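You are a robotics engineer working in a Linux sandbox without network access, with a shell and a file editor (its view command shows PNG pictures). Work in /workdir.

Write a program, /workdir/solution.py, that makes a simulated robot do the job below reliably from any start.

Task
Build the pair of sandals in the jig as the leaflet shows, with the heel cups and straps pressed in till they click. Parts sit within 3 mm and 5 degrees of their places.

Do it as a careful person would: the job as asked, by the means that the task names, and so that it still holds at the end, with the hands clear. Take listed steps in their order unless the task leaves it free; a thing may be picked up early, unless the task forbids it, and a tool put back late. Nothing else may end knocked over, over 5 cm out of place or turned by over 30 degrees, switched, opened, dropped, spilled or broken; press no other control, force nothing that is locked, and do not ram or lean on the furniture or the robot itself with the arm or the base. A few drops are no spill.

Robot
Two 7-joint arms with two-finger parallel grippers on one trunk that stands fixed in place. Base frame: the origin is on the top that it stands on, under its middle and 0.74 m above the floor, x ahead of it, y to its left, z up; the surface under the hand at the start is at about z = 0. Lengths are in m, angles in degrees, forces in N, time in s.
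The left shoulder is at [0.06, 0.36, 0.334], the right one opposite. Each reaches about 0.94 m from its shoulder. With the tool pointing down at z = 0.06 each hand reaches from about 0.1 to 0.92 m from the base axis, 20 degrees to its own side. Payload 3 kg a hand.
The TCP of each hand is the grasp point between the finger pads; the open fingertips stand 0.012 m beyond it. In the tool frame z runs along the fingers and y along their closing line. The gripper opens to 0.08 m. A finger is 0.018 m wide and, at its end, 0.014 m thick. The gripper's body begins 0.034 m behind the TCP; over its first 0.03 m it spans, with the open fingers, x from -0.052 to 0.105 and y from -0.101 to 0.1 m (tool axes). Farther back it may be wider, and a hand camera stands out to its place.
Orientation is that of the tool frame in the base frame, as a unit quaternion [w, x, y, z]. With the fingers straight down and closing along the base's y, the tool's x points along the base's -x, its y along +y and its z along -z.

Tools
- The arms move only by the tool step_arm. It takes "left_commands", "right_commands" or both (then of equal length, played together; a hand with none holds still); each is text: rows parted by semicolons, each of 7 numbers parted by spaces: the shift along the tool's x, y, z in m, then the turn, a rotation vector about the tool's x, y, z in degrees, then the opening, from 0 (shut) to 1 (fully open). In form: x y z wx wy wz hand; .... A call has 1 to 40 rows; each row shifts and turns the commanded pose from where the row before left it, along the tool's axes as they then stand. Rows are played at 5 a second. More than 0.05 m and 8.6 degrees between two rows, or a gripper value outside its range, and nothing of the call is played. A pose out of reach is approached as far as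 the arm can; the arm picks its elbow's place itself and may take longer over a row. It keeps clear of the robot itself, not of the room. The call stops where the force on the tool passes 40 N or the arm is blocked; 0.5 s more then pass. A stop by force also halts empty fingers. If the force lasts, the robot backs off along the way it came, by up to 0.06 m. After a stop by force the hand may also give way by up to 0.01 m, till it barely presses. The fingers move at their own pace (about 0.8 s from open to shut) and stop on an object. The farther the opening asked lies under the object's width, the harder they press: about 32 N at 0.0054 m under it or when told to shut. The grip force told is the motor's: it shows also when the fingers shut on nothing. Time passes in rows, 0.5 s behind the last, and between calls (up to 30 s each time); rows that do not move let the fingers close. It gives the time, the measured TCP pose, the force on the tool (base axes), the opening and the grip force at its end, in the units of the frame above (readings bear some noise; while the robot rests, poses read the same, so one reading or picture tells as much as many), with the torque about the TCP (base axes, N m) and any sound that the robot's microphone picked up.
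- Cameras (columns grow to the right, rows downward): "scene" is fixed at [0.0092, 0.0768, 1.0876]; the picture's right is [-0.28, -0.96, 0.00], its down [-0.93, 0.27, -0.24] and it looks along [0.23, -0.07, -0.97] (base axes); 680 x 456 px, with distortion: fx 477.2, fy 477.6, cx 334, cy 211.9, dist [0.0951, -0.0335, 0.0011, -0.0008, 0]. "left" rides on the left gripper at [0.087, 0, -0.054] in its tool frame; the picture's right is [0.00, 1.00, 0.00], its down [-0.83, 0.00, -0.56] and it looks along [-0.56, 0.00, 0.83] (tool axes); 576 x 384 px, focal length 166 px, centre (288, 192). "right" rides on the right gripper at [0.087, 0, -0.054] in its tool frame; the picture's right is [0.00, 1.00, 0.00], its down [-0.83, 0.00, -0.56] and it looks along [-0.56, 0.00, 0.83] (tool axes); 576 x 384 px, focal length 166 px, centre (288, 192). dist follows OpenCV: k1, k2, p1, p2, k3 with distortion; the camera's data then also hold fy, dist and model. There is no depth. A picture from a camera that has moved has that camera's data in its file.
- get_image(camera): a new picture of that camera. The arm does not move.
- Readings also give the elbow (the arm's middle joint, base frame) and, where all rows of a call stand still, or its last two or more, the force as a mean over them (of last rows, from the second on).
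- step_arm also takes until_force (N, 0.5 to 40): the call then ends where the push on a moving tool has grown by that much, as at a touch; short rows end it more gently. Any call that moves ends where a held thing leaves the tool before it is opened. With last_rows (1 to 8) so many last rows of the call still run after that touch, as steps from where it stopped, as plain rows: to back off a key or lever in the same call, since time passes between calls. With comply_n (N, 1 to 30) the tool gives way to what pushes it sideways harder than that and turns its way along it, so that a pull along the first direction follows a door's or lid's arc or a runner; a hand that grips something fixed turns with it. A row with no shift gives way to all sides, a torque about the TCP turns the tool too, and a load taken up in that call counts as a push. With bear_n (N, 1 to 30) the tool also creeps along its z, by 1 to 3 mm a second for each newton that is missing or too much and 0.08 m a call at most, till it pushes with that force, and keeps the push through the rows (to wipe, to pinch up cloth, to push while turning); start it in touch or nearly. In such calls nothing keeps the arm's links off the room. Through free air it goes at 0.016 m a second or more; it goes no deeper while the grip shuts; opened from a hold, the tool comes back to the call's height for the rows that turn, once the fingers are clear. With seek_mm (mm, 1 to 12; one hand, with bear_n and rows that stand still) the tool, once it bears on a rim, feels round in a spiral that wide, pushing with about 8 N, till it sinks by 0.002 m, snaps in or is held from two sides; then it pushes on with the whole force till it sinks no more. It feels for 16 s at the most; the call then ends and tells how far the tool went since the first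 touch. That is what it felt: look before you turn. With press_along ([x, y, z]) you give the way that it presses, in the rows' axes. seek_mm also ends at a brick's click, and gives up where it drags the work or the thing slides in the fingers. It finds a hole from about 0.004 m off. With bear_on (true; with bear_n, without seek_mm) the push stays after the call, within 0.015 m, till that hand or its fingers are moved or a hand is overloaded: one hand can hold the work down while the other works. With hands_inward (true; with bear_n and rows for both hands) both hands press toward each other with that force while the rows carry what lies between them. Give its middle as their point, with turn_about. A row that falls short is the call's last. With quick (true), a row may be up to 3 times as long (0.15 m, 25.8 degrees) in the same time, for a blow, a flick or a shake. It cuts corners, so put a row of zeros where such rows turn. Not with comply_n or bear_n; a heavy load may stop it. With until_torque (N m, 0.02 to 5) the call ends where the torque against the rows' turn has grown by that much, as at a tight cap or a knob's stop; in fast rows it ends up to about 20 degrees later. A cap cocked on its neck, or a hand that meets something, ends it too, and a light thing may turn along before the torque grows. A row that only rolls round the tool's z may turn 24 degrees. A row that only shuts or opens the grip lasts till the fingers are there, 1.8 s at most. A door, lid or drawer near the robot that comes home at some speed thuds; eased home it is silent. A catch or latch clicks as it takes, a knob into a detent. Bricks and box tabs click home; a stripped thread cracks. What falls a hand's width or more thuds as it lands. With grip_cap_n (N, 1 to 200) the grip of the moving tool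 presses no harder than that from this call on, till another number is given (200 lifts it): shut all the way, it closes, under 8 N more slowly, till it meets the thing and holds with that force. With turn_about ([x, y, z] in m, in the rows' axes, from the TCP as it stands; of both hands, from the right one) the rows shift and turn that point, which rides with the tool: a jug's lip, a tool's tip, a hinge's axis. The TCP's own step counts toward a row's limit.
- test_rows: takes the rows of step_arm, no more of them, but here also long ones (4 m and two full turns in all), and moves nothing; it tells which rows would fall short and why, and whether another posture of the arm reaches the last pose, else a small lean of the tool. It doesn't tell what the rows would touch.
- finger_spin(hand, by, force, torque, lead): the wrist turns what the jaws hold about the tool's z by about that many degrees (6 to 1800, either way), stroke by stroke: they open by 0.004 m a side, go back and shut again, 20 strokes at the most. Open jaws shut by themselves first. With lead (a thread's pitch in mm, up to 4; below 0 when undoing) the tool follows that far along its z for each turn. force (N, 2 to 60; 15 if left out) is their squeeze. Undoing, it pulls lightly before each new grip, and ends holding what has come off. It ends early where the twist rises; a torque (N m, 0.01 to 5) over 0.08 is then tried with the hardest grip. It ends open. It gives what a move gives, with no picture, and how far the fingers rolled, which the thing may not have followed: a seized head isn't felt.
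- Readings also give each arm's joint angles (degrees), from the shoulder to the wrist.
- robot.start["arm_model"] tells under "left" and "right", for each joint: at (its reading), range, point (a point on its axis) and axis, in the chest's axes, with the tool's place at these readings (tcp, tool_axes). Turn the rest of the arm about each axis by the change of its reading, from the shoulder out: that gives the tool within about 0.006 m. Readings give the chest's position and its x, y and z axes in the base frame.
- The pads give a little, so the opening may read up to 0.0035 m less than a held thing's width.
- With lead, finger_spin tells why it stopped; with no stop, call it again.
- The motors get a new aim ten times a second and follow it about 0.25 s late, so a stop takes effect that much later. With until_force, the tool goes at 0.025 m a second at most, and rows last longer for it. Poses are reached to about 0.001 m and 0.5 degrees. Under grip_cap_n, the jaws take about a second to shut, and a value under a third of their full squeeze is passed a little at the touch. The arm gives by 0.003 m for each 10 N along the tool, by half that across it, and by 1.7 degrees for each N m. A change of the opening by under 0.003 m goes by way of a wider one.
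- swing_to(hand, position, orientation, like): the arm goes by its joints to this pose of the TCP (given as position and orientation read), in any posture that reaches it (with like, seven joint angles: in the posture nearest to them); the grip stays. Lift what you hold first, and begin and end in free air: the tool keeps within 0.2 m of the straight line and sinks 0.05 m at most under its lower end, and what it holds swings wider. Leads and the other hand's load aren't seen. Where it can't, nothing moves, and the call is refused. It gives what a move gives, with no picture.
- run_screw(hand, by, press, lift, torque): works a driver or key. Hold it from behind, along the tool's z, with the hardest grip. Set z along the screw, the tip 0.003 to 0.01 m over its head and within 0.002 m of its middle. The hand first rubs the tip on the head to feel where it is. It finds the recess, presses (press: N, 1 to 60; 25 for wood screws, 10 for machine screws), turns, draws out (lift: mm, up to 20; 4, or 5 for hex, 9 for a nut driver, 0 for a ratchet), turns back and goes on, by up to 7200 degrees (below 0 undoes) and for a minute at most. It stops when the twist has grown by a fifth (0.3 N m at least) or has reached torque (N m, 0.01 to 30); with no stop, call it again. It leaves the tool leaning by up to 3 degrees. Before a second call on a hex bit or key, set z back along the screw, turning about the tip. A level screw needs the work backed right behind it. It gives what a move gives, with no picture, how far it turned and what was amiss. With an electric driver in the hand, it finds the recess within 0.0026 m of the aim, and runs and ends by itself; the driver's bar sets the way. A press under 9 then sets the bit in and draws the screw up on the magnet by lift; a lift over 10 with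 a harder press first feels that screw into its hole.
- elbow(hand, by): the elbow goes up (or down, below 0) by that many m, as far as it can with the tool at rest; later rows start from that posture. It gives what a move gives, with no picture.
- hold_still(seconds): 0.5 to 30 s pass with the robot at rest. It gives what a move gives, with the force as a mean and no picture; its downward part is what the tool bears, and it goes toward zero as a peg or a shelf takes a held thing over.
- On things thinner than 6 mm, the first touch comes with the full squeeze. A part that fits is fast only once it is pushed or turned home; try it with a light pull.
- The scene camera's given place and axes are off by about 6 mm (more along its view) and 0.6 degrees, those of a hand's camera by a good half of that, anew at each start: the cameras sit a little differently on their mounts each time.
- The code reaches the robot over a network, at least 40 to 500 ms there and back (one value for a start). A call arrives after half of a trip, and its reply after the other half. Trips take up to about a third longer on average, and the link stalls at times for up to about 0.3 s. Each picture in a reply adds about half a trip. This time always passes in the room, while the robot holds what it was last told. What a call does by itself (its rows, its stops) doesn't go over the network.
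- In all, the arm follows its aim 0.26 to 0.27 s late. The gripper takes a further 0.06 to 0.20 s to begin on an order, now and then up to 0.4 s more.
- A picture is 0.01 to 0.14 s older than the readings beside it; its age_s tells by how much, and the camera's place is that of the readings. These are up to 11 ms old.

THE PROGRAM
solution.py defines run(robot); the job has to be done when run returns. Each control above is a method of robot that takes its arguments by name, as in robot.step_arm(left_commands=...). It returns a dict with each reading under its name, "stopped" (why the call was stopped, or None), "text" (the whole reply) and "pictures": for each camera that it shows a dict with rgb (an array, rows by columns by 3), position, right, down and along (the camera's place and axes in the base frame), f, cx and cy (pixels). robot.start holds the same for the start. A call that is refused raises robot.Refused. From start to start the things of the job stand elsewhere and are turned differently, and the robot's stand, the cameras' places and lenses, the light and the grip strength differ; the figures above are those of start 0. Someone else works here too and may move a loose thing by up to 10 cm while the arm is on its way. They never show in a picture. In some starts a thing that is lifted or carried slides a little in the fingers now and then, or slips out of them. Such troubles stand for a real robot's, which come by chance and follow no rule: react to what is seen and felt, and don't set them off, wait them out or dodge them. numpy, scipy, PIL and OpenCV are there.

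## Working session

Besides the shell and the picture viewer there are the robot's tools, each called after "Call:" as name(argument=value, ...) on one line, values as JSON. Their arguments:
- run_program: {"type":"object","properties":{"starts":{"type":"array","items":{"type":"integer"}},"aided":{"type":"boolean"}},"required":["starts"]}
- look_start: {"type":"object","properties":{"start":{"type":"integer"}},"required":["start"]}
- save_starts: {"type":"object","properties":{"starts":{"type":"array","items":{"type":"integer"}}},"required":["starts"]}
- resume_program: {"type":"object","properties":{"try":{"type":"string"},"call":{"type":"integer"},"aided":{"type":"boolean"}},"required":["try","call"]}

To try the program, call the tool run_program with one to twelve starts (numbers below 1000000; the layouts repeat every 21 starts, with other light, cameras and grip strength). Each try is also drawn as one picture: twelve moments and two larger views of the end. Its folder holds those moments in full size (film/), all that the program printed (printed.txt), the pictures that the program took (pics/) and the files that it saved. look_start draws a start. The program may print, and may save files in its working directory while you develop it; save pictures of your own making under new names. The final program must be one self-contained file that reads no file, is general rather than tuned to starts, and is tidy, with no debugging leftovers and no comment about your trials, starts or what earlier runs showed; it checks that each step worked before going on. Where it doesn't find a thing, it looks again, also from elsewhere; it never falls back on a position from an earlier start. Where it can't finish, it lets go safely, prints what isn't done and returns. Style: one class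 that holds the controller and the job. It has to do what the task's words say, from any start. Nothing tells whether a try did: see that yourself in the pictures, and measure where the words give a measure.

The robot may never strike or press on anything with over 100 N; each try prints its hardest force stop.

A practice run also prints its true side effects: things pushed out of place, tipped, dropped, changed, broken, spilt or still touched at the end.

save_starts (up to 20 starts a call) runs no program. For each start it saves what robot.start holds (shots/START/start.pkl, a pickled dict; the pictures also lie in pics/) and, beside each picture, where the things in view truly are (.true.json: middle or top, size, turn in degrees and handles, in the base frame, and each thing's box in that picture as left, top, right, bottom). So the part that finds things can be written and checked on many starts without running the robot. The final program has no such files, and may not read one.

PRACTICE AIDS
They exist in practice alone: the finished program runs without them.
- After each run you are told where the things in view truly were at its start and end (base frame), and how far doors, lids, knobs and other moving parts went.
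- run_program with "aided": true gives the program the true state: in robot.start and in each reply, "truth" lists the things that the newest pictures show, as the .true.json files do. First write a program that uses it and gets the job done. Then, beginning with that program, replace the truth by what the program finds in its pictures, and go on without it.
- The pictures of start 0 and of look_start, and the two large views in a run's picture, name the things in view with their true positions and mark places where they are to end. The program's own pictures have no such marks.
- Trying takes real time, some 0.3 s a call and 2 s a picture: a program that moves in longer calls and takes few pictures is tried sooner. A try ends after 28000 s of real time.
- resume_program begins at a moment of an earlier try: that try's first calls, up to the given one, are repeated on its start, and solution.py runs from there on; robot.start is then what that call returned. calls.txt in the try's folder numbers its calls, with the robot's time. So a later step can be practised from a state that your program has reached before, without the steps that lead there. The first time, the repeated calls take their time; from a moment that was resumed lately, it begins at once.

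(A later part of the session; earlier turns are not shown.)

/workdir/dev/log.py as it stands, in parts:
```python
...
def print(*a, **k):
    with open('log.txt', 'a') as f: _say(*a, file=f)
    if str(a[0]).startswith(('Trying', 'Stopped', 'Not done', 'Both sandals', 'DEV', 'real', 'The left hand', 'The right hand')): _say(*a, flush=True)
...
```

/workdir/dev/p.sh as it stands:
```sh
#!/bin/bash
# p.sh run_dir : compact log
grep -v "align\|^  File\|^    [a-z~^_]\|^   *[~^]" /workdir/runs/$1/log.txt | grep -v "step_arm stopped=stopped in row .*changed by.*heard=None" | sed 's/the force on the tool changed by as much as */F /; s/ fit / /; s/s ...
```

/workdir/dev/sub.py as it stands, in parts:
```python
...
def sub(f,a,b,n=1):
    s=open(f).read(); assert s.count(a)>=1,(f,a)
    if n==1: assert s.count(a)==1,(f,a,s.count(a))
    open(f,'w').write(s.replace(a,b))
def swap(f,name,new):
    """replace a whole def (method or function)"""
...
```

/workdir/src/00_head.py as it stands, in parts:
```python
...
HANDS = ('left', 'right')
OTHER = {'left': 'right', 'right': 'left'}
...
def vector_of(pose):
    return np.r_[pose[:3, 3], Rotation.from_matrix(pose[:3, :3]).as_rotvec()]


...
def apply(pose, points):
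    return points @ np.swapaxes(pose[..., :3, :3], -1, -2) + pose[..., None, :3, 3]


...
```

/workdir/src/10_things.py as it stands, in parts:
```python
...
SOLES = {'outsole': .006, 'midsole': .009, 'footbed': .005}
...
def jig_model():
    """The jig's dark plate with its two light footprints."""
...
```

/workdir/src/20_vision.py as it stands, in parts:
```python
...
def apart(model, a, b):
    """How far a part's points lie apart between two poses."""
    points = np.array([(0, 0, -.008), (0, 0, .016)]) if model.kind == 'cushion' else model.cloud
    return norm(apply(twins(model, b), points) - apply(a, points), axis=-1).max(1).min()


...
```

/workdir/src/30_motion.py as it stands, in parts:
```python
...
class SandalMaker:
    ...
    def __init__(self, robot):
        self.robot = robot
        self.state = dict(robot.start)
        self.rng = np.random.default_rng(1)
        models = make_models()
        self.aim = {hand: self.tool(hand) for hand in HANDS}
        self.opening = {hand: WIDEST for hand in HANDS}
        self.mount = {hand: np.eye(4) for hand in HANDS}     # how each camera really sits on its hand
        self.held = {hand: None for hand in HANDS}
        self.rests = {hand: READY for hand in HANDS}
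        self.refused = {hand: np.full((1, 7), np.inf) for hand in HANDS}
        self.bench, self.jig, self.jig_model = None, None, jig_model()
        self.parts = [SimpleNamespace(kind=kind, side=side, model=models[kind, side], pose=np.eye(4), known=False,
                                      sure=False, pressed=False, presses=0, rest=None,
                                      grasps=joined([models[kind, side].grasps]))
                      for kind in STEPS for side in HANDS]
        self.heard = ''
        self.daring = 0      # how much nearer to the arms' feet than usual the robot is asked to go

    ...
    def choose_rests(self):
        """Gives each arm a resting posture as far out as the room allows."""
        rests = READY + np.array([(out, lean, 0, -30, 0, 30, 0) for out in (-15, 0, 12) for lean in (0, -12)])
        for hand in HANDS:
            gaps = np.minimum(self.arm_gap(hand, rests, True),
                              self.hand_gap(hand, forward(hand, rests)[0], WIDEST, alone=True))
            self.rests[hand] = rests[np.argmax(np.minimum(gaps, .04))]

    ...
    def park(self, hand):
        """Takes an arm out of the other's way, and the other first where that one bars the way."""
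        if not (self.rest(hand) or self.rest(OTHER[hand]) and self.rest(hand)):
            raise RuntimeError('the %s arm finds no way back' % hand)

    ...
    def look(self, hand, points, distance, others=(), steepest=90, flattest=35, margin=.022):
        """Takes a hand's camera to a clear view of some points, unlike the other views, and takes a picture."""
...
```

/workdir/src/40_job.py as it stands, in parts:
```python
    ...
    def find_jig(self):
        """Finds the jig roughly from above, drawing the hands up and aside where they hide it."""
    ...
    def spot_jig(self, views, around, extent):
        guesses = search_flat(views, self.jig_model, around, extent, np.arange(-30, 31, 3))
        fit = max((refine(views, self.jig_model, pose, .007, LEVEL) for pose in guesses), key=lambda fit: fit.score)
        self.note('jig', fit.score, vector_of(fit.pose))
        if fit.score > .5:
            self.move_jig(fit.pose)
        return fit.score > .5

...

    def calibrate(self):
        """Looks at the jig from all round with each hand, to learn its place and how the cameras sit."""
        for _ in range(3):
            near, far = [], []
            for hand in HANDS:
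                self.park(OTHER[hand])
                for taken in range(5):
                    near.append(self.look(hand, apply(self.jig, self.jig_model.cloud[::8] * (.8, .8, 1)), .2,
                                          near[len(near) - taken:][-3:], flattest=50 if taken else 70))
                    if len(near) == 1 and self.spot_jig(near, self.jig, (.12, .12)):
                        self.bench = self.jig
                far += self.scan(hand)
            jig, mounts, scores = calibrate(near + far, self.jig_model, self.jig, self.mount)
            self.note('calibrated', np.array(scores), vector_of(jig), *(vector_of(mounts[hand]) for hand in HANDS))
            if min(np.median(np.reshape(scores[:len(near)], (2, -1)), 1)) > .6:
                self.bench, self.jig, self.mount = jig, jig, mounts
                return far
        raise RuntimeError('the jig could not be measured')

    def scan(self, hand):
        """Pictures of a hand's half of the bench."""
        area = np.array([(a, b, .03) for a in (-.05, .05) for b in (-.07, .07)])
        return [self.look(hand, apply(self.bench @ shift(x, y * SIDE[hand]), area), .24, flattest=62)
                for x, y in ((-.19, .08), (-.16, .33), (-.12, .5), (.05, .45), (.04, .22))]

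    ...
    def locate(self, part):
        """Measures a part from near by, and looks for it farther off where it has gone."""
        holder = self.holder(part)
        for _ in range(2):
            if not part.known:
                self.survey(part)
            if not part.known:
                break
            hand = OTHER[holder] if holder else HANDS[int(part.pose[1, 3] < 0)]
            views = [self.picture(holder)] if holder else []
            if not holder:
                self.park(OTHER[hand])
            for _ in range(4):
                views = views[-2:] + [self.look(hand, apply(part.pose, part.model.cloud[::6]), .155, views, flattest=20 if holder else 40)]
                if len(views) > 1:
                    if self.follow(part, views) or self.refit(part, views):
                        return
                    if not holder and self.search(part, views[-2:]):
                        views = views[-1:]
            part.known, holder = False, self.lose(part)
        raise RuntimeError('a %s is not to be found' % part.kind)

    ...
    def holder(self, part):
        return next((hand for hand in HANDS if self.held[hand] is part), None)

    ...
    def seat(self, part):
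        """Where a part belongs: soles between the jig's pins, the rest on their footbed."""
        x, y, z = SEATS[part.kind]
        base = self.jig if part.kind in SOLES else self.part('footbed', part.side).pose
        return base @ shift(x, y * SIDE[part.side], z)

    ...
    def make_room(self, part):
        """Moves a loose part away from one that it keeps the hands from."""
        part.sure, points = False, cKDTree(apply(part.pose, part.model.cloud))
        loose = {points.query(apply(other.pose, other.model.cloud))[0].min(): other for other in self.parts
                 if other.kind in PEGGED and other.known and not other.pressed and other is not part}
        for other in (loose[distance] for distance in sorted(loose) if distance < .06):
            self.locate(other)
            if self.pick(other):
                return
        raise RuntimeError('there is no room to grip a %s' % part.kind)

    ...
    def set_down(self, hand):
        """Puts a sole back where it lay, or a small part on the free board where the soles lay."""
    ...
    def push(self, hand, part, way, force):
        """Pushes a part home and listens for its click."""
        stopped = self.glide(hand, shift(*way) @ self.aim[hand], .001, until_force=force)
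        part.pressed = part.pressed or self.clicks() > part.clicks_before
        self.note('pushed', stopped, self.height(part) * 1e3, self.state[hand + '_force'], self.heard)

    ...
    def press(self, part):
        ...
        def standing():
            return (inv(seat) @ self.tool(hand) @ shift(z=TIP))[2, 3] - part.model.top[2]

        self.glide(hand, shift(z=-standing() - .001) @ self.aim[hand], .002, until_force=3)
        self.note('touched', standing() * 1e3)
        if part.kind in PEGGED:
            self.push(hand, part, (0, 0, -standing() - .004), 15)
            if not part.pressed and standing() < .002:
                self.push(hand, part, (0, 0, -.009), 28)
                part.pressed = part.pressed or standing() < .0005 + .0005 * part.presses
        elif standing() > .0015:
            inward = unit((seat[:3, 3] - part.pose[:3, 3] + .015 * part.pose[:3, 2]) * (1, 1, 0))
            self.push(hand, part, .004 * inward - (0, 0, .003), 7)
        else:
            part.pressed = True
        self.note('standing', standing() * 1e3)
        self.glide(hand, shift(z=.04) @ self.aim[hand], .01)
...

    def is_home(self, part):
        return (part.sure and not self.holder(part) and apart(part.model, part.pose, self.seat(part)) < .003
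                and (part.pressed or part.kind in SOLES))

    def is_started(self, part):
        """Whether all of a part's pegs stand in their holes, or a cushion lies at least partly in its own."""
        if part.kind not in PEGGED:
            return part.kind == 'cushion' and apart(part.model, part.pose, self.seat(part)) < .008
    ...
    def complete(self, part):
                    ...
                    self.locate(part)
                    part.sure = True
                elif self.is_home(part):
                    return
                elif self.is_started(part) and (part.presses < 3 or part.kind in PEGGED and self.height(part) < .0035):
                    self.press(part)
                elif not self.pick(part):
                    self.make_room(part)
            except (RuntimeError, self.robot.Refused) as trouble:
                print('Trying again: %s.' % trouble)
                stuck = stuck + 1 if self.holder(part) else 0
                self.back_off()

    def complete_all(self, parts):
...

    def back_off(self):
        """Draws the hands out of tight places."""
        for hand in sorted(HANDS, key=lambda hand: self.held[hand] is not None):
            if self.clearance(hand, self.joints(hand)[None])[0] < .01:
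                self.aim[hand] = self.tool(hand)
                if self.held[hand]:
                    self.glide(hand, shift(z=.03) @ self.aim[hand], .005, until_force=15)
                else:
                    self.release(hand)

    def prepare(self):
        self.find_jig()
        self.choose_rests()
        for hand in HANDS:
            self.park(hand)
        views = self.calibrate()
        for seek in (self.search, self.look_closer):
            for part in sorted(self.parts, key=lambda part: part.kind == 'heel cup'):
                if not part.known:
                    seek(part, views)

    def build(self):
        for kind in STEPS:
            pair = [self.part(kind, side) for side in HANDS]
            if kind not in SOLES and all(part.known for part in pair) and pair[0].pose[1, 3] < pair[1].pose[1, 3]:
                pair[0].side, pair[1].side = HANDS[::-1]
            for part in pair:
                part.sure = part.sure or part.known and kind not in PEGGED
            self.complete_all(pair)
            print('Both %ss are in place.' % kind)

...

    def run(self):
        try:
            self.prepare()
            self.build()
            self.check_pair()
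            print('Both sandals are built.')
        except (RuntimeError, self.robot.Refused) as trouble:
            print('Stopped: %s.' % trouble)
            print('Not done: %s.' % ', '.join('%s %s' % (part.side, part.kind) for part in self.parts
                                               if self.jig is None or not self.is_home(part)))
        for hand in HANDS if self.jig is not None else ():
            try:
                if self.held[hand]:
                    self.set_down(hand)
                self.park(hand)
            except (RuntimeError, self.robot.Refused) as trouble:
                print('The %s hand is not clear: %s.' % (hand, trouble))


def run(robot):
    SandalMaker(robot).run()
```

```bash
cd /workdir && cat src/20_vision.py
```

```text
# ---------------------------------------------------------------- pictures

def make_view(picture, blockers=(), hand=None):
    """A picture with its camera's pose as given, and the boxes (pose, corners) that may hide things in it."""
    given = frames(np.array(picture['position']), np.array(picture['down']), np.array(picture['along']))
    given[:3, :3] = Rotation.from_matrix(given[:3, :3]).as_matrix()
    return SimpleNamespace(
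        covers=np.full(picture['rgb'].shape[:2], np.inf, np.float32),
        rgb=cv2.GaussianBlur(picture['rgb'].astype(np.float32), (0, 0), .5), given=given, pose=given, hand=hand,
        focal=picture['f'], centre=np.array([picture['cx'], picture['cy']]) - .5, blockers=list(blockers),
        fixed=list(blockers),
        bend=np.array(picture.get('dist', (0, 0)))[:2], size=np.array(picture['rgb'].shape[1::-1]), masks={})


def in_camera(view, points):
    return (points - view.pose[:3, 3]) @ view.pose[:3, :3]


def project(view, points):
    local = in_camera(view, points)
    flat = local[..., :2] / np.maximum(local[..., 2:], 1e-3)
    if view.bend.any():
        square = np.minimum((flat ** 2).sum(-1, keepdims=True), 1)
        flat = flat * (1 + view.bend[0] * square + view.bend[1] * square ** 2)
    return view.centre + view.focal * flat


def hidden(view, points, margin=2):
    """Which points lie outside the picture or behind something known."""
    pixels = project(view, points)
    unseen = ((pixels < margin) | (pixels > view.size - 1 - margin)).any(-1)
    for pose, boxes in view.blockers:
        back = inv(pose)
        eye = apply(back, view.pose[None, :3, 3])[0]
        slow = np.float32(1 / (apply(back, points) - eye + 1e-9))[..., None, :]
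        low, high = np.float32(boxes[:, 0] - eye) * slow, np.float32(boxes[:, 1] - eye) * slow
        enter, leave = np.minimum(low, high).max(-1), np.maximum(low, high).min(-1)
        unseen |= ((enter < leave) & (enter < 1) & (enter > 0)).any(-1)
    return unseen


def sample(image, pixels, smooth=cv2.INTER_LINEAR):
    count = pixels.size // 2
    padded = np.zeros((count // 256 + 1, 256, 2), np.float32)
    padded.reshape(-1, 2)[:count] = pixels.reshape(-1, 2)
    values = cv2.remap(image, padded, None, smooth, borderMode=cv2.BORDER_REPLICATE)
    return values.reshape((-1,) + image.shape[2:])[:count].reshape(pixels.shape[:-1] + image.shape[2:])


def silhouette(view, pose, solids, scale=1):
    """The pixels that swept solids cover."""
    mask = np.zeros(view.size[::-1] * scale, np.uint8)
    for solid in solids:
        points = apply(pose, solid)
        if in_camera(view, points)[..., 2].min() > .01:
            corners = np.round(((project(view, points) + .5) * scale - .5) * 8).astype(np.int32)
            for pair in np.concatenate([corners[:-1], corners[1:]], 1):
                cv2.fillConvexPoly(mask, cv2.convexHull(pair), 1, shift=3)
    return mask


def covers(view, parts):
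    """For each pixel, the distance beyond which these parts hide what lies there."""
    depth = np.full(view.size[::-1], np.inf, np.float32)
    for part in parts:
        mask = cv2.dilate(silhouette(view, part.pose, part.model.solids + part.model.posts), np.ones((5, 5))) > 0
        depth[mask] = np.minimum(depth[mask], in_camera(view, apply(part.pose, part.model.middle[None]))[0, 2])
    return depth


def unseen(view, points):
    return hidden(view, points) | (in_camera(view, points)[..., 2]
                                   > sample(view.covers, project(view, points), cv2.INTER_NEAREST))


# ---------------------------------------------------------------- fitting outlines

# How far a fit may be expected to shift and turn a pose.
FREE = np.diag([.01, .01, .01, .3, .3, .3])
FLAT = np.diag([.01, .01, .005, .02, .02, .3])
LEVEL = np.diag([.01, .01, .001, .001, .001, .1])
SLIDING = np.diag([.004, .004, .0003, .0005, .0005, .03])
STEADY = np.diag([.002, .002, .0007, .01, .01, .04])
SEATED = np.diag([.001, .001, .0005, .004, .004, .01])
HELD = np.diag([.003, .001, .003, .02, .1, .03])      # in the tool's axes


def outline(view, model, pose):
    """The model's points that show on its outline: their indices, places, pixels and outward normals."""
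    facing = (model.faces * (apply(inv(pose), view.pose[None, :3, 3]) - model.points)[:, None]).sum(-1)
    index = np.flatnonzero(facing[:, 0] * facing[:, 1] < 0)
    points = apply(pose, model.points[index])
    pixels = project(view, points)
    way, outward = (project(view, points + 1e-4 * step @ pose[:3, :3].T) - pixels
                    for step in (model.tangents[index], model.faces[index].sum(1)))
    normals = unit(way)[:, ::-1] * (1, -1)
    normals *= np.sign((normals * outward).sum(1, keepdims=True))
    shown = ~unseen(view, points)
    if model.solids:
        beside = pixels[:, None] + normals[:, None] * np.array([[.6], [1.5], [2.5]])
        mask = silhouette(view, pose, model.solids + model.posts, 3)
        shown &= ~sample(mask, beside * 3 + 1, cv2.INTER_NEAREST).any(1)
    lengths = np.minimum(norm(way, axis=1) * model.spacing / 1e-4, 2)
    return index[shown], points[shown], pixels[shown], normals[shown], lengths[shown]


def edge_terms(view, model, pose, reach):
    """How far (pixels) the picture's edges lie from a model's outline, looking so many metres to each side."""
    index, points, pixels, normals, lengths = outline(view, model, pose)
    local = in_camera(view, points)
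    reaches = np.clip(reach * view.focal / local[:, 2], 1.5, 14)
    offsets = np.linspace(-1, 1, 29) * reaches[:, None]
    inner, outer = (sample(view.rgb, pixels[:, None] + (offsets + side)[..., None] * normals[:, None], cv2.INTER_CUBIC)
                    for side in (-.6, .6))
    fall = inner - outer
    tinted = np.maximum((fall * model.tints[index, None]).sum(-1), 0)
    strength = tinted if reach > .002 else np.sqrt(np.minimum(tinted * 4, norm(fall, axis=-1)) * norm(fall, axis=-1))
    rows = np.arange(len(index))
    peak = np.clip((strength * np.exp(-.5 * (offsets / reaches[:, None]) ** 2)).argmax(1), 1, 27)
    for _ in range(3):
        peak = np.clip(peak + np.argmax([strength[rows, peak + i] for i in (-1, 0, 1)], 0) - 1, 1, 27)
    before, best, after = (strength[rows, peak + i] for i in (-1, 0, 1))
    between = np.clip(.5 * (before - after) / np.minimum(before - 2 * best + after, -1e-6), -1, 1)
    clarity = np.clip(best / (2 + .03 * inner[rows, peak].mean(1)) - .5, 0, 1) * (best >= np.maximum(before, after))
    slopes = np.c_[normals, -(normals * local[:, :2]).sum(1) / local[:, 2]] * view.focal / local[:, 2:]
    turned = slopes @ view.pose[:3, :3].T
    return SimpleNamespace(
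        offsets=offsets[rows, peak] + between * reaches / 14, weights=clarity * lengths, lengths=lengths,
        scales=reaches / 4, on_peg=model.on_peg[index], by_camera=-np.c_[slopes, np.cross(local, slopes)],
        by_pose=np.c_[turned, np.cross(points - pose[:3, 3], turned)])


def robust_step(slopes, terms, spread, strayed):
    """The step that best explains the offsets, and its covariance; the unknowns are expected within a spread."""
    step, prior = np.zeros(len(spread)), inv(spread @ spread.T)
    for loosened in (2, 1.4, 1, 1):
        weights = terms.weights / (1 + ((terms.offsets - slopes @ step) / terms.scales / loosened) ** 2) ** 2
        weighted = slopes.T * weights / terms.scales ** 2 / 8
        covariance = inv(weighted @ slopes + prior)
        step = covariance @ (weighted @ terms.offsets - prior @ strayed)
    return step, covariance


def spread_about(frame, spread, pose):
    """A spread that is given along and about a frame's axes, as shifts and turns of a pose."""
    axes = frame[:3, :3]
    return np.block([[axes, np.cross(axes.T, pose[:3, 3] - frame[:3, 3]).T], [0 * axes, axes]]) @ spread


def moved(poses, steps):
    """Poses shifted, and turned about their own origins, in the room's axes."""
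    poses = poses.copy()
    poses[..., :3, :3] = Rotation.from_rotvec(steps[..., 3:6]).as_matrix() @ poses[..., :3, :3]
    poses[..., :3, 3] += steps[..., :3]
    return poses


def agreement(terms):
    """The share of an outline that lies on clear edges."""
    return (terms.weights * np.exp(-(terms.offsets / terms.scales / 2.2) ** 2)).sum() / (terms.lengths.sum() + 5)


def refine(views, model, pose, reach, spread):
    """Fits a thing's outline to the edges in some views, from coarse to fine."""
    strayed = np.zeros(6)
    for near in np.repeat(np.geomspace(reach, .001, 2 + int(reach / .002)), 2):
        terms = joined([edge_terms(view, model, pose, near) for view in views])
        step, covariance = robust_step(terms.by_pose, terms, spread, strayed)
        pose, strayed = moved(pose, step), strayed + step
    levers = apply(pose, model.cloud) - pose[:3, 3]
    carry = np.concatenate([np.broadcast_to(np.eye(3), (len(levers), 3, 3)), np.cross(levers[:, None], np.eye(3))], 2)
    doubt = math.sqrt(np.einsum('nij,jk,nik->n', carry, covariance, carry).max())
    return SimpleNamespace(pose=pose, score=agreement(terms), doubt=doubt, terms=terms)


def calibrate(views, model, jig, mounts):
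    """Fits the jig's pose and the way the cameras sit on the hands to views of the jig."""
    spread = np.diag([.02, .02, .002, .001, .001, .1] + 2 * [.003, .003, .005, .006, .006, .006])
    strayed = np.r_[0, 0, vector_of(jig)[2:5], 0, np.concatenate([vector_of(mounts[hand]) for hand in HANDS])]
    for reach in np.repeat(np.geomspace(.009, .001, 6), 2):
        terms = [edge_terms(view, model, jig, reach) for view in views]
        slopes = np.vstack([np.hstack([term.by_pose] + [term.by_camera * (view.hand == hand) for hand in HANDS])
                            for view, term in zip(views, terms)])
        step, _ = robust_step(slopes, joined(terms), spread, strayed)
        jig, strayed = moved(jig, step), strayed + step
        mounts = {hand: mounts[hand] @ nudge(part) for hand, part in zip(HANDS, step[6:].reshape(2, 6))}
        for view in views:
            view.pose = view.given @ mounts[view.hand]
    return jig, mounts, [agreement(term) for term in terms]


# ---------------------------------------------------------------- searching

def colour_mask(view, kind):
    """The pixels that have a kind's colour, as against the wood in the same picture."""
    def near(mask, reach, least=1):
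        mask = cv2.morphologyEx(np.uint8(mask), cv2.MORPH_OPEN, np.ones((least, least)))
        return cv2.dilate(mask, np.ones((2 * reach + 1, 2 * reach + 1))) > 0

    if not view.masks:
        red, green, blue = np.moveaxis(np.log(cv2.GaussianBlur(view.rgb, (0, 0), .6) + 6), -1, 0)
        wooden = red - blue >= min(.2, np.percentile(red - blue, 90))
        redness, yellowness, light = (shade - np.median(shade[wooden])
                                      for shade in (red + .55 * blue - 1.55 * green, green - blue, green))
        scarlet = near(redness > .58, 3, 2)
        bluish = (blue - red > .17) & (blue - green > .09) & (green - red > .03)
        lit = bluish & (np.exp(blue) - np.exp(red) > 12)
        navy = lit | bluish & (blue - red > .27) & (blue - green > .16) & near(lit, 20, 2)
        found = {'outsole': (light < -.7) & (red - blue < .25),
                 'midsole': (light > -.2) & (red - blue < .25) & (red - green > -.07),
                 'footbed': (light > -.7) & (red - blue > .4) & (yellowness < .6),
                 'cushion': (yellowness > .6) & (light > -1.2) & (redness < 0),
                 'heel cup': (redness > .1) & ~scarlet & (red - blue > .25),
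                 'instep strap': (redness > .38) & scarlet,
                 'toe strap': navy | near(navy, 3, 2) & (light < -.6) & (red - blue < .15)}
        for name, mask in found.items():
            view.masks[name] = cv2.medianBlur(cv2.morphologyEx(np.uint8(mask), cv2.MORPH_CLOSE, np.ones((3, 3))), 3) > 0
    return view.masks[kind]


def at_depth(view, pixels, depth):
    """The points behind pixels of a hand's camera."""
    rays = np.concatenate([(pixels - view.centre) / view.focal, np.ones(pixels.shape[:-1] + (1,))], -1)
    return rays * np.asarray(depth)[..., None] @ view.pose[:3, :3].T + view.pose[:3, 3]


def patch(view, kind, middle, radius):
    """What a view shows of a kind's colour round a point, and where it can't tell."""
    grid = np.stack(np.meshgrid(*map(np.arange, view.size)), -1)
    depth, sight = in_camera(view, middle)[2], middle - view.pose[:3, 3]
    points = at_depth(view, grid[::2, ::2] + .5, depth - .004)
    inside = unit(points - view.pose[:3, 3]) @ unit(sight) > math.cos(math.atan2(radius, norm(sight)))
    blind = hidden(SimpleNamespace(**vars(view) | {'blockers': []}), points)
    blind[inside] = unseen(view, points[inside])
    inside, blind = (np.repeat(np.repeat(coarse, 2, 0), 2, 1) for coarse in (inside, blind))
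    mask = colour_mask(view, kind) & inside & ~np.isfinite(view.covers)
    nearest = ndimage.distance_transform_edt(~(mask | blind), return_distances=False, return_indices=True)
    spots = grid[mask]
    return SimpleNamespace(view=view, mask=mask, blind=blind & ~mask, scale=depth / view.focal,
                           spots=np.float32(spots[np.random.default_rng(0).permutation(len(spots))[:48]]),
                           pull=np.float32(np.stack(nearest[::-1], -1) - grid))


def pulled(patches, model, poses, scale):
    """Moves many guessed poses a step nearer to the coloured pixels. Returns them, and how badly each fitted."""
    middles = poses @ shift(*model.middle)
    points = np.float32(apply(poses, model.body))
    levers = points - np.float32(middles[:, None, :3, 3])
    matrix, vector, misfit = np.diag([.03] * 3 + [2e-5] * 3), 0, 0
    for area in patches:
        pixels = np.float32(project(area.view, points))
        misses = sample(area.pull, pixels, cv2.INTER_NEAREST) * area.scale
        pairs = [(levers, misses, 1 / points.shape[1])]
        if len(area.spots):
            nearest = ((pixels ** 2).sum(-1)[..., None] - 2 * pixels @ area.spots.T).argmin(1)[..., None]
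            misses = (area.spots - np.take_along_axis(pixels, nearest, 1)) * area.scale
            misses *= np.maximum(1 - .002 / (norm(misses, axis=-1, keepdims=True) + 1e-9), 0)
            pairs.append((np.take_along_axis(levers, nearest, 1), misses, .6 / len(area.spots)))
        sight = unit(in_camera(area.view, middles[:, :3, 3].mean(0)))
        axes = (np.eye(3)[:2] - np.outer(sight[:2] / sight[2], (0, 0, 1))) @ area.view.pose[:3, :3].T
        for lever, miss, share in pairs:
            square = (miss ** 2).sum(-1) / scale ** 2
            misfit += share * (square / (1 + square)).sum(1)
            weights = share * np.where(square > 1e-3, 1 / (1 + square) ** 1.5, .1)
            for axis, part in zip(np.float32(axes), np.moveaxis(miss, -1, 0)):
                slopes = np.concatenate([np.broadcast_to(axis, lever.shape), np.cross(lever, axis)], -1)
                weighted = np.swapaxes(slopes * weights[..., None], 1, 2)
                matrix, vector = matrix + weighted @ slopes, vector + weighted @ part[..., None]
    return moved(middles, np.linalg.solve(matrix, vector)[..., 0]) @ shift(*-model.middle), misfit


def overlap(patches, model, pose):
    """How well a pose's silhouettes match the coloured pixels in and next to them."""
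    both = either = 0
    for area in patches:
        shape = silhouette(area.view, pose, model.solids)
        near = cv2.dilate(shape, np.ones((1 + 2 * round(.008 / area.scale),) * 2)) > 0
        shape = (shape > 0) & ~area.blind
        both += (shape & area.mask).sum() * area.scale ** 2
        either += (shape | area.mask & near).sum() * area.scale ** 2
    return both / (either + 5e-5)


def twins(model, pose):
    """The poses in which a part looks the same."""
    return np.array([pose @ turn('z', yaw) for yaw in range(0, 360, SYMMETRY.get(model.kind, 360))])


def apart(model, a, b):
    """How far a part's points lie apart between two poses."""
    points = np.array([(0, 0, -.008), (0, 0, .016)]) if model.kind == 'cushion' else model.cloud
    return norm(apply(twins(model, b), points) - apply(a, points), axis=-1).max(1).min()


def nearest(views, point):
    """The views that show a point best: from near by and from above."""
    sharpness = [(view.pose[2, 3] - point[2]) / norm(view.pose[:3, 3] - point) ** 3 * ~hidden(view, point[None], 12)[0]
                 for view in views]
    return [views[i] for i in np.argsort(sharpness)[:-4:-1] if sharpness[i] > max(2, .15 * max(sharpness))]


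def unrest(model, poses, bench):
    """How far, from 0 to 1, poses are from lying on the bench: sunk into it or floating over it."""
    if bench is None:
        return 0
    gaps = room_distance(apply(inv(bench) @ poses, np.vstack([model.body, model.tips])))
    sunk = np.maximum(-gaps[..., :len(model.body)].min(-1), -apply(inv(bench) @ poses, model.cloud)[..., 2].min(-1))
    return np.clip((np.maximum(sunk, gaps.min(-1)) - .002) / .008, 0, 1)


def fit_sole(views, model, pose, spread, reaches=(.007, .003)):
    """The pose of a sole that best fits its edges and its colour."""
    fits = [refine(views, model, pose, reach, spread) for reach in reaches]
    for fit in fits:
        points = apply(fit.pose, model.inside)
        coloured = np.concatenate([sample(np.uint8(colour_mask(view, model.kind)), project(view, points),
                                          cv2.INTER_NEAREST)[~unseen(view, points)] for view in views])
        fit.score *= min(1, .3 + (coloured.sum() + 2) / (len(coloured) + 3))
    return max(fits, key=lambda fit: fit.score)


def fit_leaning_sole(views, model, pose, about):
    """The same for a sole that may lean any way about a point."""
    for lean in (14, 7):
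        leans = [turn('x', lean * a) @ turn('y', lean * b) for a, b in ((0, 0), (1, 0), (-1, 0), (0, 1), (0, -1))]
        fit = max((fit_sole(views, model, pose @ shift(*about) @ leaning @ shift(*-about), FREE, [.001 * lean])
                   for leaning in leans), key=lambda fit: fit.score)
        pose = fit.pose
    return fit


def fit_shaped(views, model, guesses, spread, bench=None):
    """The pose of a small part that best fits its colour and its edges, starting from one guess or from many."""
    patches = [patch(view, model.kind, apply(guesses, model.middle[None]).mean((0, 1)), .07) for view in views]
    over = shift(*model.middle) @ turn('x', 180) @ shift(*-model.middle)
    if len(guesses) > 1:
        for scale, rounds, keep in ((.012, 3, 130), (.007, 5, 30), (.004, 9, 60)):
            guesses = np.concatenate([guesses, guesses @ over]) if len(guesses) <= 30 else guesses
            for _ in range(rounds):
                guesses, misfit = pulled(patches, model, guesses, scale)
            guesses = guesses[np.argsort(misfit + .08 * unrest(model, guesses, bench))[:keep]]
    distinct = []
    for pose in guesses:
        pose = pose @ over if model.kind == 'cushion' and pose[2, 2] < 0 else pose
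        if len(distinct) < 7 and all(apart(model, pose, other) > .018 for other in distinct):
            distinct.append(pose)
    fits = [refine(views, model, pose, .005, spread) for pose in distinct]
    if model.kind == 'cushion' and spread is FREE:
        level = shift(*(distinct[0] @ shift(*model.middle))[:3, 3] - model.middle)
        fits.append(refine(views, model, level, .005, FLAT))
    for fit in fits:
        fit.score = (fit.score + overlap(patches, model, fit.pose)) / 2
    best = max(fits, key=lambda fit: fit.score - .1 * unrest(model, fit.pose, bench) + .04 * (fit.pose[2, 2] > .999))
    if len(guesses) > 1:
        return fit_shaped(views, model, best.pose[None], spread)
    return best if spread is SEATED or spread is STEADY or len(views) < 2 else improved(views, model, best)


def improved(views, model, fit):
    """A clearly better fit than a middling one, where turning the part some way leads to one."""
    for _ in range(3):
        if not .35 < fit.score < .72 or model.kind not in PEGGED:
            break
        patches = [patch(view, model.kind, apply(fit.pose, model.middle[None])[0], .07) for view in views]
        trials = [refine(views, model, fit.pose @ shift(*model.middle) @ turn(axis, angle) @ shift(*-model.middle),
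                         .005, FREE) for axis, angle in zip('xxyyzzzz', (14, -14, 14, -14, 14, -14, 28, -28))]
        for trial in trials:
            trial.score = (trial.score + overlap(patches, model, trial.pose)) / 2
        best = max(trials, key=lambda trial: trial.score)
        if best.score < fit.score + .06:
            break
        fit = best
    return fit


def any_way_up(model, middle):
    """Poses of a part turned every way about a point."""
    poses = np.tile(shift(*middle), (60 if model.kind == 'cushion' else 600, 1, 1))
    poses[:, :3, :3] = Rotation.random(len(poses), random_state=1).as_matrix()
    return poses @ shift(*-model.middle)


def coloured_spots(views, kind, bench):
    """Places on the bench where the views show a patch of a kind's colour, the surest first."""
    spots = []
    for view in views:
        mask = colour_mask(view, kind) & np.isinf(view.covers)
        _, _, stats, middles = cv2.connectedComponentsWithStats(np.uint8(mask))
        rays = at_depth(view, middles[1:], 1) - view.pose[:3, 3]
        depths = (view.pose[2, 3] - .033) / np.maximum(-rays[:, 2], 1e-3)
        areas = stats[1:, cv2.CC_STAT_AREA] * (depths / view.focal) ** 2
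        points = view.pose[:3, 3] + rays * depths[:, None]
        spots += list(points[(areas > 1e-4) & (areas < 6e-3) & (stats[1:, cv2.CC_STAT_AREA] > 15) & (points[:, 0] > 0)
                             & (room_distance(apply(inv(bench), points)) > -.01)])
    spots = np.reshape(spots, (-1, 3))
    alike = norm(spots[:, None] - spots, axis=-1) < .03
    looks = sum(~unseen(view, spots) for view in views)
    order = np.argsort(-np.minimum(alike.sum(1), looks + 1) / (looks + 1.5))
    return thinned((alike @ spots / alike.sum(1, keepdims=True))[order], .025)


def search_flat(views, model, frame, extent, yaws):
    """Likely poses of a flat thing that lies level round a frame: where its outline meets the most edges."""
    cell, height = .003, model.outline[0, 2]
    rim = int(norm(model.outline[:, :2], axis=1).max() / cell) + 2
    plane = np.stack(np.meshgrid(*(np.arange(-n - rim * cell, n + rim * cell, cell) for n in extent), height), -1)[:, :, 0]
    points, scores = apply(frame, plane), 0
    on_top = model.points[:, 2] > height - 1e-4
    shades = [cv2.GaussianBlur(np.log(sample(view.rgb, project(view, points)) + 10), (0, 0), .8) for view in views]
    shown = np.array([cv2.erode(cv2.resize(np.uint8(~unseen(view, points[1::3, 1::3])), plane.shape[1::-1]),
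                                np.ones((3, 3))) for view in views])
    shown = shown * np.array([norm(points - view.pose[:3, 3], axis=-1) ** -4 for view in views])
    for tint in np.unique(model.tints, axis=0):
        down, right = np.gradient(np.array(shades) @ tint, axis=(1, 2))
        slopes = shown * (right + 1j * down) / (np.hypot(right, down) + .025)
        edges = np.complex64(slopes.sum(0) / (shown.sum(0) + 1e-3))
        alike = on_top & (model.tints == tint).all(1)
        stencils = np.zeros((len(yaws), 2 * rim + 1, 2 * rim + 1), np.complex64)
        for stencil, spin in zip(stencils, np.exp(1j * np.radians(yaws))):
            places = np.round(spin * (model.points[alike] @ (1, 1j, 0)) / cell) + rim * (1 + 1j)
            inward = -spin * (unit(model.faces[alike].sum(1)[:, :2]) @ (1, 1j))
            np.add.at(stencil, (places.imag.astype(int), places.real.astype(int)), inward)
        scores = scores + np.array([signal.correlate(edges, stencil, 'valid', 'fft').real for stencil in stencils])
    best, guesses = scores.max(0), []
    for _ in range(4):
        row, column = np.unravel_index(best.argmax(), best.shape)
        guesses.append(frame @ shift(*plane[row + rim, column + rim, :2]) @ turn('z', yaws[scores[:, row, column].argmax()]))
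        best[max(row - 8, 0):row + 9, max(column - 8, 0):column + 9] = -np.inf
    return np.array(guesses)
```

```bash
cd /workdir && grep -h -A3 " touched " runs/03[2-5]_*/log.txt | grep "touched\|pushed\|standing" | sed 's/stopped in row//; s/snap\( snap\)*$/S/; s/  */ /g' | cut -c1-110 | head -90; cat dev/sub.py
```

```text
 471 c253 touched 0.1721
 471 c253 standing 0.1721
 524 c285 touched 0.6397
 524 c285 standing 0.6397
 712 c378 touched 0.2517
 714 c379 pushed None 1.389 [-2.5, -0.1, 11.5] S
 714 c379 standing 0.1518
 1176 c570 touched 1.001
 1178 c571 pushed None 2.086 [-2.7, 3.5, 9.6] S
 1178 c571 standing 0.4014
 462 c302 touched -0.2025
 462 c302 standing -0.2025
 508 c341 touched -0.6569
 508 c341 standing -0.6569
 933 c552 touched 1.654
 935 c553 pushed None 1.474 [-3.5, -1.6, 9.9] S
 935 c553 standing 0.9532
 1187 c670 touched 2
 1189 c671 pushed None 0.3966 [-0.3, 1.8, 11.4] S
 1189 c671 standing 1.2
 419 c240 touched 0.3571
 419 c240 standing 0.3571
 467 c272 touched -0.1086
 467 c272 standing -0.1086
 441 c260 touched -0.3588
 441 c260 standing -0.3588
 491 c291 touched -0.1947
 491 c291 standing -0.1947
 386 c251 touched 0.6914
 386 c251 standing 0.6914
 433 c283 touched 3.735
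 435 c284 pushed None 1.726 [-0.2, 0.1, 0.4] 
 435 c284 standing 0.8303
 444 c291 touched -0.0647
 444 c291 standing -0.0647
 472 c269 touched 0.4832
 472 c269 standing 0.4832
 522 c301 touched 0.5263
 522 c301 standing 0.5263
 506 c293 touched -0.1969
 506 c293 standing -0.1969
 561 c329 touched 0.04831
 561 c329 standing 0.04831
 1420 c792 touched 0.6803
 1422 c793 pushed None 0.5135 [-5.3, 2.6, 9.2] S
 1422 c793 standing 0.5807
 475 c258 touched -0.4223
 475 c258 standing -0.4223
 527 c291 touched 3.193
 528 c292 pushed None 0.1324 [-0.6, 0.4, 0.3] 
 528 c292 standing 0.6928
 538 c299 touched 0.3933
 538 c299 standing 0.3933
 911 c484 touched 0.5854
 913 c485 pushed None 0.9699 [0.4, -1.0, 11.2] S
 913 c485 standing -0.2142
 466 c259 touched 0.04641
 466 c259 standing 0.04641
 516 c291 touched -0.2028
 516 c291 standing -0.2028
 465 c260 touched 0.0544
 465 c260 standing 0.0544
 518 c293 touched 0.162
 518 c293 standing 0.162
 1016 c543 touched 1.307
 1019 c544 pushed 6 (left hand): 0.1186 [1.0, -0.2, 1.0] S
 1019 c544 standing 0.8077
 1228 c639 touched 1.451
 1230 c640 pushed 6 (left hand): 0.5827 [0.0, -0.1, 0.5] S
 1230 c640 standing 0.5506
 445 c270 touched 4.109
 447 c271 pushed None 3.783 [0.5, 0.3, 0.0] 
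 447 c271 standing 1.516
 455 c278 touched 0.5075
 455 c278 standing 0.5075
 504 c312 touched 1.017
 504 c312 standing 1.017
 650 c401 touched -0.01611
 652 c402 pushed None 0.7963 [-1.7, -3.2, 10.0] S
 652 c402 standing -0.2175
 528 c278 touched 0.2889
 528 c278 standing 0.2889
 586 c317 touched 0.05197
 586 c317 standing 0.05197
 1132 c578 touched 1.08
 1134 c579 pushed None 0.6779 [-4.0, -2.3, 11.9] S
 1134 c579 standing 0.4795
 1272 c642 touched 1.481
 1274 c643 pushed None 0.1751 [-3.0, 0.3, 9.0] S
 1274 c643 standing 0.7814
import re
T='/workdir/src/10_things.py';V='/workdir/src/20_vision.py';M='/workdir/src/30_motion.py';J='/workdir/src/40_job.py';H='/workdir/src/00_head.py';L='/workdir/dev/log.py'
def sub(f,a,b,n=1):
    s=open(f).read(); assert s.count(a)>=1,(f,a)
    if n==1: assert s.count(a)==1,(f,a,s.count(a))
    open(f,'w').write(s.replace(a,b))
def swap(f,name,new):
    """replace a whole def (method or function)"""
    s=open(f).read(); m=re.search(r'^( *)def %s\('%name,s,re.M); assert m,name
    ind=m.group(1); e=re.search(r'\n\n+(?=%s\S|\Z)'%(' {0,%d}'%len(ind)),s[m.start():])
    # skip blank lines inside the body
    pos=m.start(); 
    for e in re.finditer(r'\n\n+(?= {0,%d}\S)|\n*\Z'%len(ind),s[pos:]): break
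    open(f,'w').write(s[:pos]+new.strip('\n')+s[pos+e.start():])
```

```bash
cd /workdir && ls runs | tail -20; dev/p.sh 033_start2 200 | awk '/==== right heel cup/,/==== .* instep/' | head -60; dev/p.sh 034_start2 200 | tail -16
```

```text
031_start8
032_start1
032_start12
032_start15
032_start16
032_start2
032_start9
033_start10
033_start15
033_start16
033_start19
033_start2
033_start9
034_start2
035_start0
035_start11
035_start13
035_start17
035_start3
035_start6
==== right heel cup from call 316
 517 c321 f073 right heel cup 0.8838 doubt 0.2997 moved 1.166 [-204.4 -115.5 18.3 -0.1 0.3 102.7]
 517 c321 pick plan left 83 72.19 onward 36.91 width 0.0453 tool z [-0.0577 0.2473 -0.9672]
 527 c325 f074 right heel cup 0.885 doubt 0.601 moved 0.7712 [-204. -114.9 18.3 -0.6 0.3 102.6]
 534 c330 gripped left 0.0449 0.0453 [-0.0012 -0.0002 0. 0.0012 -0.004 0.0014] [-0.2, -0.8, 0.1]
 538 c333 f075 right heel cup 0.7225 doubt 0.6265 moved 0.7131 [-204.4 -114.4 81.6 -1.3 1.1 102.8]
 548 c341 f076 right heel cup 0.8506 doubt 0.5166 moved 0.5747 [-65.4 -51.3 77.1 0.3 -0.7 -0.3]
 548 c341 f077 right footbed 0.8154 doubt 0.2906 moved 0.5415 [0.8 -53.1 35.9 -0.1 -0.1 -0. ]
 552 c345 f078 right heel cup 0.807 doubt 0.6166 moved 0.8716 [-64.3 -52.3 62. -0.5 -0.8 0.2]
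 552 c345 f079 right footbed 0.7931 doubt 0.3425 moved 0.3518 [1. -53.2 35.9 -0.1 -0. -0.1]
 554 c348 f080 right heel cup 0.8232 doubt 0.5484 moved 0.9172 [-65.5 -52.4 61.9 -0.3 0.4 0.3]
 554 c348 f081 right footbed 0.828 doubt 0.315 moved 0.2415 [0.8 -53.1 35.9 -0.2 0. -0.1]
 559 c349 lowered None 1.221 [-0.9791 -0.064 ] [-0.2, -1.1, 0.4] 
 c350 step_arm stopped=None heard=S
 561 c350 pushed None -0.1696 [-1.2, 3.5, 11.6] S
 564 c354 f082 right heel cup 0.7295 doubt 0.3949 moved 0.3319 [-65.4 -52.1 40.8 -0.1 0. -0.1]
==== left heel cup from call 354
 578 c361 f083 left heel cup 0.758 doubt 0.5596 moved 1.275 [-154.5 468. 18.1 0.5 1.6 -114. ]
 578 c361 pick plan left 35 113 onward 77.92 width 0.0453 tool z [-0.2919 -0.6292 -0.7204]
 585 c365 f084 left heel cup 0.8338 doubt 0.4909 moved 0.9307 [-154.3 467.3 18.4 0.5 1.1 -114.1]
 591 c368 gripped left 0.0448 0.0453 [-0.0005 0. 0.0007 -0.0004 0.006 0.0002] [-0.1, -0.8, 1.0]
 595 c371 f085 left heel cup 0.8844 doubt 0.6452 moved 1.089 [-154.4 465.8 83.5 1.1 1.2 -113.8]
 609 c382 f086 left heel cup 0.8453 doubt 0.5002 moved 1.519 [-64.9 52.2 76.3 0.5 -1.5 -0.3]
 609 c382 f087 left footbed 0.8508 doubt 0.301 moved 1.215 [0.5 52.9 36.6 0.3 -0.4 -0. ]
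 612 c385 f088 left heel cup 0.833 doubt 0.5599 moved 0.6321 [-65.8 52. 62.4 0.2 -0.4 -0.4]
 612 c385 f089 left footbed 0.8269 doubt 0.3315 moved 0.3879 [0.4 53.1 36.7 0.5 -0.2 0. ]
 617 c386 lowered row 11 (left hand): 1.856 [1.2425 0.2967] [1.3, 0.1, 2.1] S
 619 c387 pushed row 6 (left hand): 1.562 [-0.7, 0.9, 3.6] S
 622 c391 f090 left heel cup 0.7572 doubt 0.3805 moved 0.9883 [-65.3 52.5 42.3 0.4 -0.2 0.2]
 c401 step_arm stopped=row 8 (right hand): F heard=S
 650 c401 touched -0.01611
 652 c402 pushed None 0.7963 [-1.7, -3.2, 10.0] S
 652 c402 standing -0.2175
 654 c406 f091 left heel cup 0.728 doubt 0.5198 moved 0.734 [-66. 52.8 41.4 0.4 -0.2 0.3]
Both heel cups are in place.
==== left instep strap from call 406
 c698 step_arm stopped=row 22 (left hand): F was asked; the comma heard=S
 1502 c698 lowered row 22 (left hand): 1.208 [0.043 0.3201] [0.8, -0.2, 0.9] S
 1506 c702 f015 left toe strap 0.8117 doubt 0.553 moved 1.091 [52.8 50.8 41. 0.1 -0.1 -0.6]
Both toe straps are in place.
 1521 c710 f016 left footbed 0.7049 doubt 0.3667 moved 0.4272 [0.2 53. 36. 0.1 -0.1 -0.3]
 1521 c710 f017 left cushion 0.8328 doubt 0.751 moved 0.6885 [-62.8 52.3 35.4 0.2 -0.2 0. ]
 1521 c710 f018 left heel cup 0.8209 doubt 0.3306 moved 1.117 [-65.4 52.6 41.1 0.1 0.1 -0.5]
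 1521 c710 f019 left instep strap 0.7708 doubt 0.3836 moved 0.6387 [11.3 56.7 41.7 0. 0.1 0.2]
 1521 c710 f020 left toe strap 0.8416 doubt 0.3704 moved 1.034 [52.3 51.1 41.7 0.2 0.2 -0.4]
 1540 c718 f021 right footbed 0.7115 doubt 0.2868 moved 0.6547 [-0.4 -52.8 36.2 0.2 0. -0.2]
 1540 c718 f022 right cushion 0.8386 doubt 0.6292 moved 1.952 [-64.1 -52.5 35.9 -0.1 -0.1 -0. ]
 1540 c718 f023 right heel cup 0.7891 doubt 0.2282 moved 2.025 [-65.7 -52.9 42.5 -0.1 -0.2 -0.3]
 1540 c718 f024 right instep strap 0.8347 doubt 0.4136 moved 1.011 [10.9 -56.8 41.9 -0.2 0. -179.9]
 1540 c718 f025 right toe strap 0.8106 doubt 0.5006 moved 1.309 [51.6 -51.6 41.8 0.1 0.2 0. ]
Both sandals are built.
real 365 s, cpu 117 s
```

```bash
cd /workdir && cp -r src /tmp/src_035 && cat > /tmp/e1.py <<'EOF'
exec(open('/workdir/dev/sub.py').read())
# gentler second push
sub(J,"self.push(hand, part, (0, 0, -.009), 28)","self.push(hand, part, (0, 0, -.006), 14)")
sub(J,"'there is no room to grip a %s'","'there is no room to grip the %s'")
sub(J,"'a %s is not to be found'","'the %s is not to be found'")
swap(J,'is_home','''
    def is_home(self, part):
        if not part.sure or self.holder(part):
            return False
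        miss = apart(part.model, part.pose, self.seat(part))
        return miss < .004 if part.kind in SOLES else miss < .003 and part.pressed
''')
swap(J,'calibrate','''
    def calibrate(self):
        """Looks at the jig from all round with each hand, to learn its place and how the cameras sit.

        Returns the pictures of the rest of the bench that are taken on the way.
        """
        near, far = [], []
        for hand in HANDS:
            self.park(hand)
        for hand in HANDS:
            self.park(OTHER[hand])
            for taken in range(5):
                near.append(self.look(hand, apply(self.jig, self.jig_model.cloud[::8] * (.8, .8, 1)), .2,
                                      near[len(near) - taken:][-3:], flattest=50 if taken else 70))
                if len(near) == 1 and self.spot_jig(near, self.jig, (.12, .12)):
                    self.bench = self.jig
            far += self.scan(hand)
        jig, mounts, scores = fit_mounts(near + far, self.jig_model, self.jig, self.mount)
        self.note('calibrated', np.array(scores), vector_of(jig), *(vector_of(mounts[hand]) for hand in HANDS))
        if min(np.median(np.reshape(scores[:len(near)], (2, -1)), 1)) < .6:
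            raise RuntimeError('the jig could not be measured')
        self.bench, self.jig, self.mount = jig, jig, mounts
        return far
''')
sub(V,"def calibrate(views, model, jig, mounts):","def fit_mounts(views, model, jig, mounts):")
sub(J,"""            except (RuntimeError, self.robot.Refused) as trouble:
                print('Trying again: %s.' % trouble)
                stuck = stuck + 1 if self.holder(part) else 0
                self.back_off()
""","""            except self.troubles as trouble:
                stuck = stuck + 1 if self.holder(part) else 0
                self.recover(trouble)
""")
sub(J,'''    def back_off(self):
''','''    def retry(self, action):
        """Does something that may go wrong, up to four times."""
        for _ in range(3):
            try:
                return action()
            except self.troubles as trouble:
                self.recover(trouble)
        return action()

    def recover(self, trouble):
        print('Trying again: %s.' % trouble)
        with suppress(*self.troubles):
            self.back_off()

    def back_off(self):
''')
swap(J,'prepare','''
    def prepare(self):
        """Finds the jig and as many of the parts as show at a first look."""
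        self.find_jig()
        self.choose_rests()
        views = self.retry(self.calibrate)
        for seek in (self.search, self.look_closer):
            for part in sorted(self.parts, key=lambda part: part.kind == 'heel cup'):
                if not part.known:
                    with suppress(*self.troubles):
                        seek(part, views)
''')
sub(J,"""    def build(self):
""",'''    def build(self):
        """Works through the leaflet: each step is done for both sandals before the next begins."""
''')
s=open(J).read()
a=s.index("    def run(self):"); b=s.index("def run(robot):")
s=s[:a]+'''    def clear_hands(self):
        """Puts down what is still held, and takes both arms away from the work."""
        for hand in HANDS:
            try:
                if self.held[hand]:
                    self.retry(lambda: self.held[hand] and self.set_down(hand))
                self.retry(lambda: self.park(hand))
            except self.troubles as trouble:
                print('The %s hand is not clear: %s.' % (hand, trouble))

    def run(self):
        try:
            self.prepare()
            self.build()
            self.retry(self.check_pair)
            print('Both sandals are built.')
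        except self.troubles as trouble:
            undone = [part for part in self.parts if self.jig is None or not self.is_home(part)]
            print('Stopped: %s.' % trouble)
            print('Not done: %s.' % (', '.join('%s %s' % (part.side, part.kind) for part in undone) or 'the last check'))
        if self.jig is not None:
            self.clear_hands()


'''+s[b:]
open(J,'w').write(s)
sub(M,"""        self.robot = robot
""","""        self.robot = robot
        self.troubles = (RuntimeError, ValueError, robot.Refused)      # what a step that goes wrong raises
""")
EOF
python3 /tmp/e1.py && grep -n "calibrate(" src/*.py dev/*.py | head; awk 'length>120 && !/self.note/ {print FILENAME": "FNR": "length}' src/*.py
```

```text
src/40_job.py:52:    def calibrate(self):
src/10_things.py: 118: 126
src/10_things.py: 184: 123
src/20_vision.py: 408: 123
src/20_vision.py: 429: 125
src/30_motion.py: 73: 123
src/30_motion.py: 314: 131
src/40_job.py: 155: 127
src/40_job.py: 171: 139
src/40_job.py: 280: 125
src/40_job.py: 330: 125
src/40_job.py: 452: 121
src/40_job.py: 526: 121
src/40_job.py: 690: 121
```

```bash
cd /workdir && awk 'length>120 && !/self.note/ {print FILENAME":"FNR": "$0}' src/*.py; grep -n "self.note\|self.views" src/*.py | cut -c1-110
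```

```text
src/10_things.py:118:         body=thinned(body, .006), cloud=thinned(fine, .005 if pegs or kind == 'footbed' else .009), fine=thinned(fine, .0015),
src/10_things.py:184:         hand_distance(local[:, ::2] - centres[:, None, :3] + (0, 0, back), openings).min(1) for back in (0, .01, .025)], 0)
src/20_vision.py:408:     plane = np.stack(np.meshgrid(*(np.arange(-n - rim * cell, n + rim * cell, cell) for n in extent), height), -1)[:, :, 0]
src/20_vision.py:429:         guesses.append(frame @ shift(*plane[row + rim, column + rim, :2]) @ turn('z', yaws[scores[:, row, column].argmax()]))
src/30_motion.py:73:         """The spheres of the fixed parts and the other arm (as it stands or at rest), true and as the robot shuns them."""
src/30_motion.py:314:             tools[:, :3, :3] = tools[:, :3, :3] @ Rotation.from_euler('yx', draw((-.25, -.35), (.25, -.1), (count, 2))).as_matrix()
src/40_job.py:155:         return any(self.accept(part, fit_leaning_sole(nearest(views, fit.pose[:3, 3]), part.model, fit.pose, np.zeros(3)), .55)
src/40_job.py:171:                 views = views[-2:] + [self.look(hand, apply(part.pose, part.model.cloud[::6]), .155, views, flattest=20 if holder else 40)]
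src/40_job.py:280:             plans += [(cost + min(onward[hand][i], 900), hand, i, posture) for cost, i, posture in zip(costs, clear, joints)]
src/40_job.py:330:         part.width, part.in_hand = width, shift(*(inv(self.tool(hand)) @ tool)[:3, 3] * (1, 0, 1)) @ inv(grasps.tools[index])
src/40_job.py:452:         watched = np.vstack([apply(self.seat(part) @ shift(z=up), part.model.cloud[::4]) for up in (.02, entry + HOVER)])
src/40_job.py:526:             above = shift(z=self.height(part) + .012) @ tools[self.way_gap(hand, tools, np.zeros(18), part, True) > .002]
src/40_job.py:690:             print('Not done: %s.' % (', '.join('%s %s' % (part.side, part.kind) for part in undone) or 'the last check'))
src/40_job.py:17:        self.note('jig', fit.score, vector_of(fit.pose))
src/40_job.py:37:        self.note('jig check', fit.score, 'doubt', fit.doubt * 1e3, vector_of(inv(self.jig) @
src/40_job.py:69:        self.note('calibrated', np.array(scores), vector_of(jig), *(vector_of(mounts[hand]) f
src/40_job.py:116:        self.note('fit', part.side, part.kind, fit.score, 'doubt', fit.doubt * 1e3, 'moved',
src/40_job.py:129:        self.views = views
src/40_job.py:141:        self.views = views
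src/40_job.py:296:        best and self.note('pick plan', best.hand, best.index, least, 'onward', onward[best.
src/40_job.py:327:        self.note('gripped', hand, width, grasps.widths[index], vector_of(inv(tool) @ self.t
src/40_job.py:370:            self.note('align', miss * 1e3, gap(tool, self.tool(hand))[1])
src/40_job.py:394:        self.note('offers', len(offers), min([offer[0] for offer in offers], default=None))
src/40_job.py:477:        self.note('lowered', stopped, self.height(part) * 1e3, (inv(self.seat(part)) @ part.
src/40_job.py:514:        self.note('pushed', stopped, self.height(part) * 1e3, self.state[hand + '_force'], s
src/40_job.py:542:        self.note('touched', standing() * 1e3)
src/40_job.py:553:        self.note('standing', standing() * 1e3)
```

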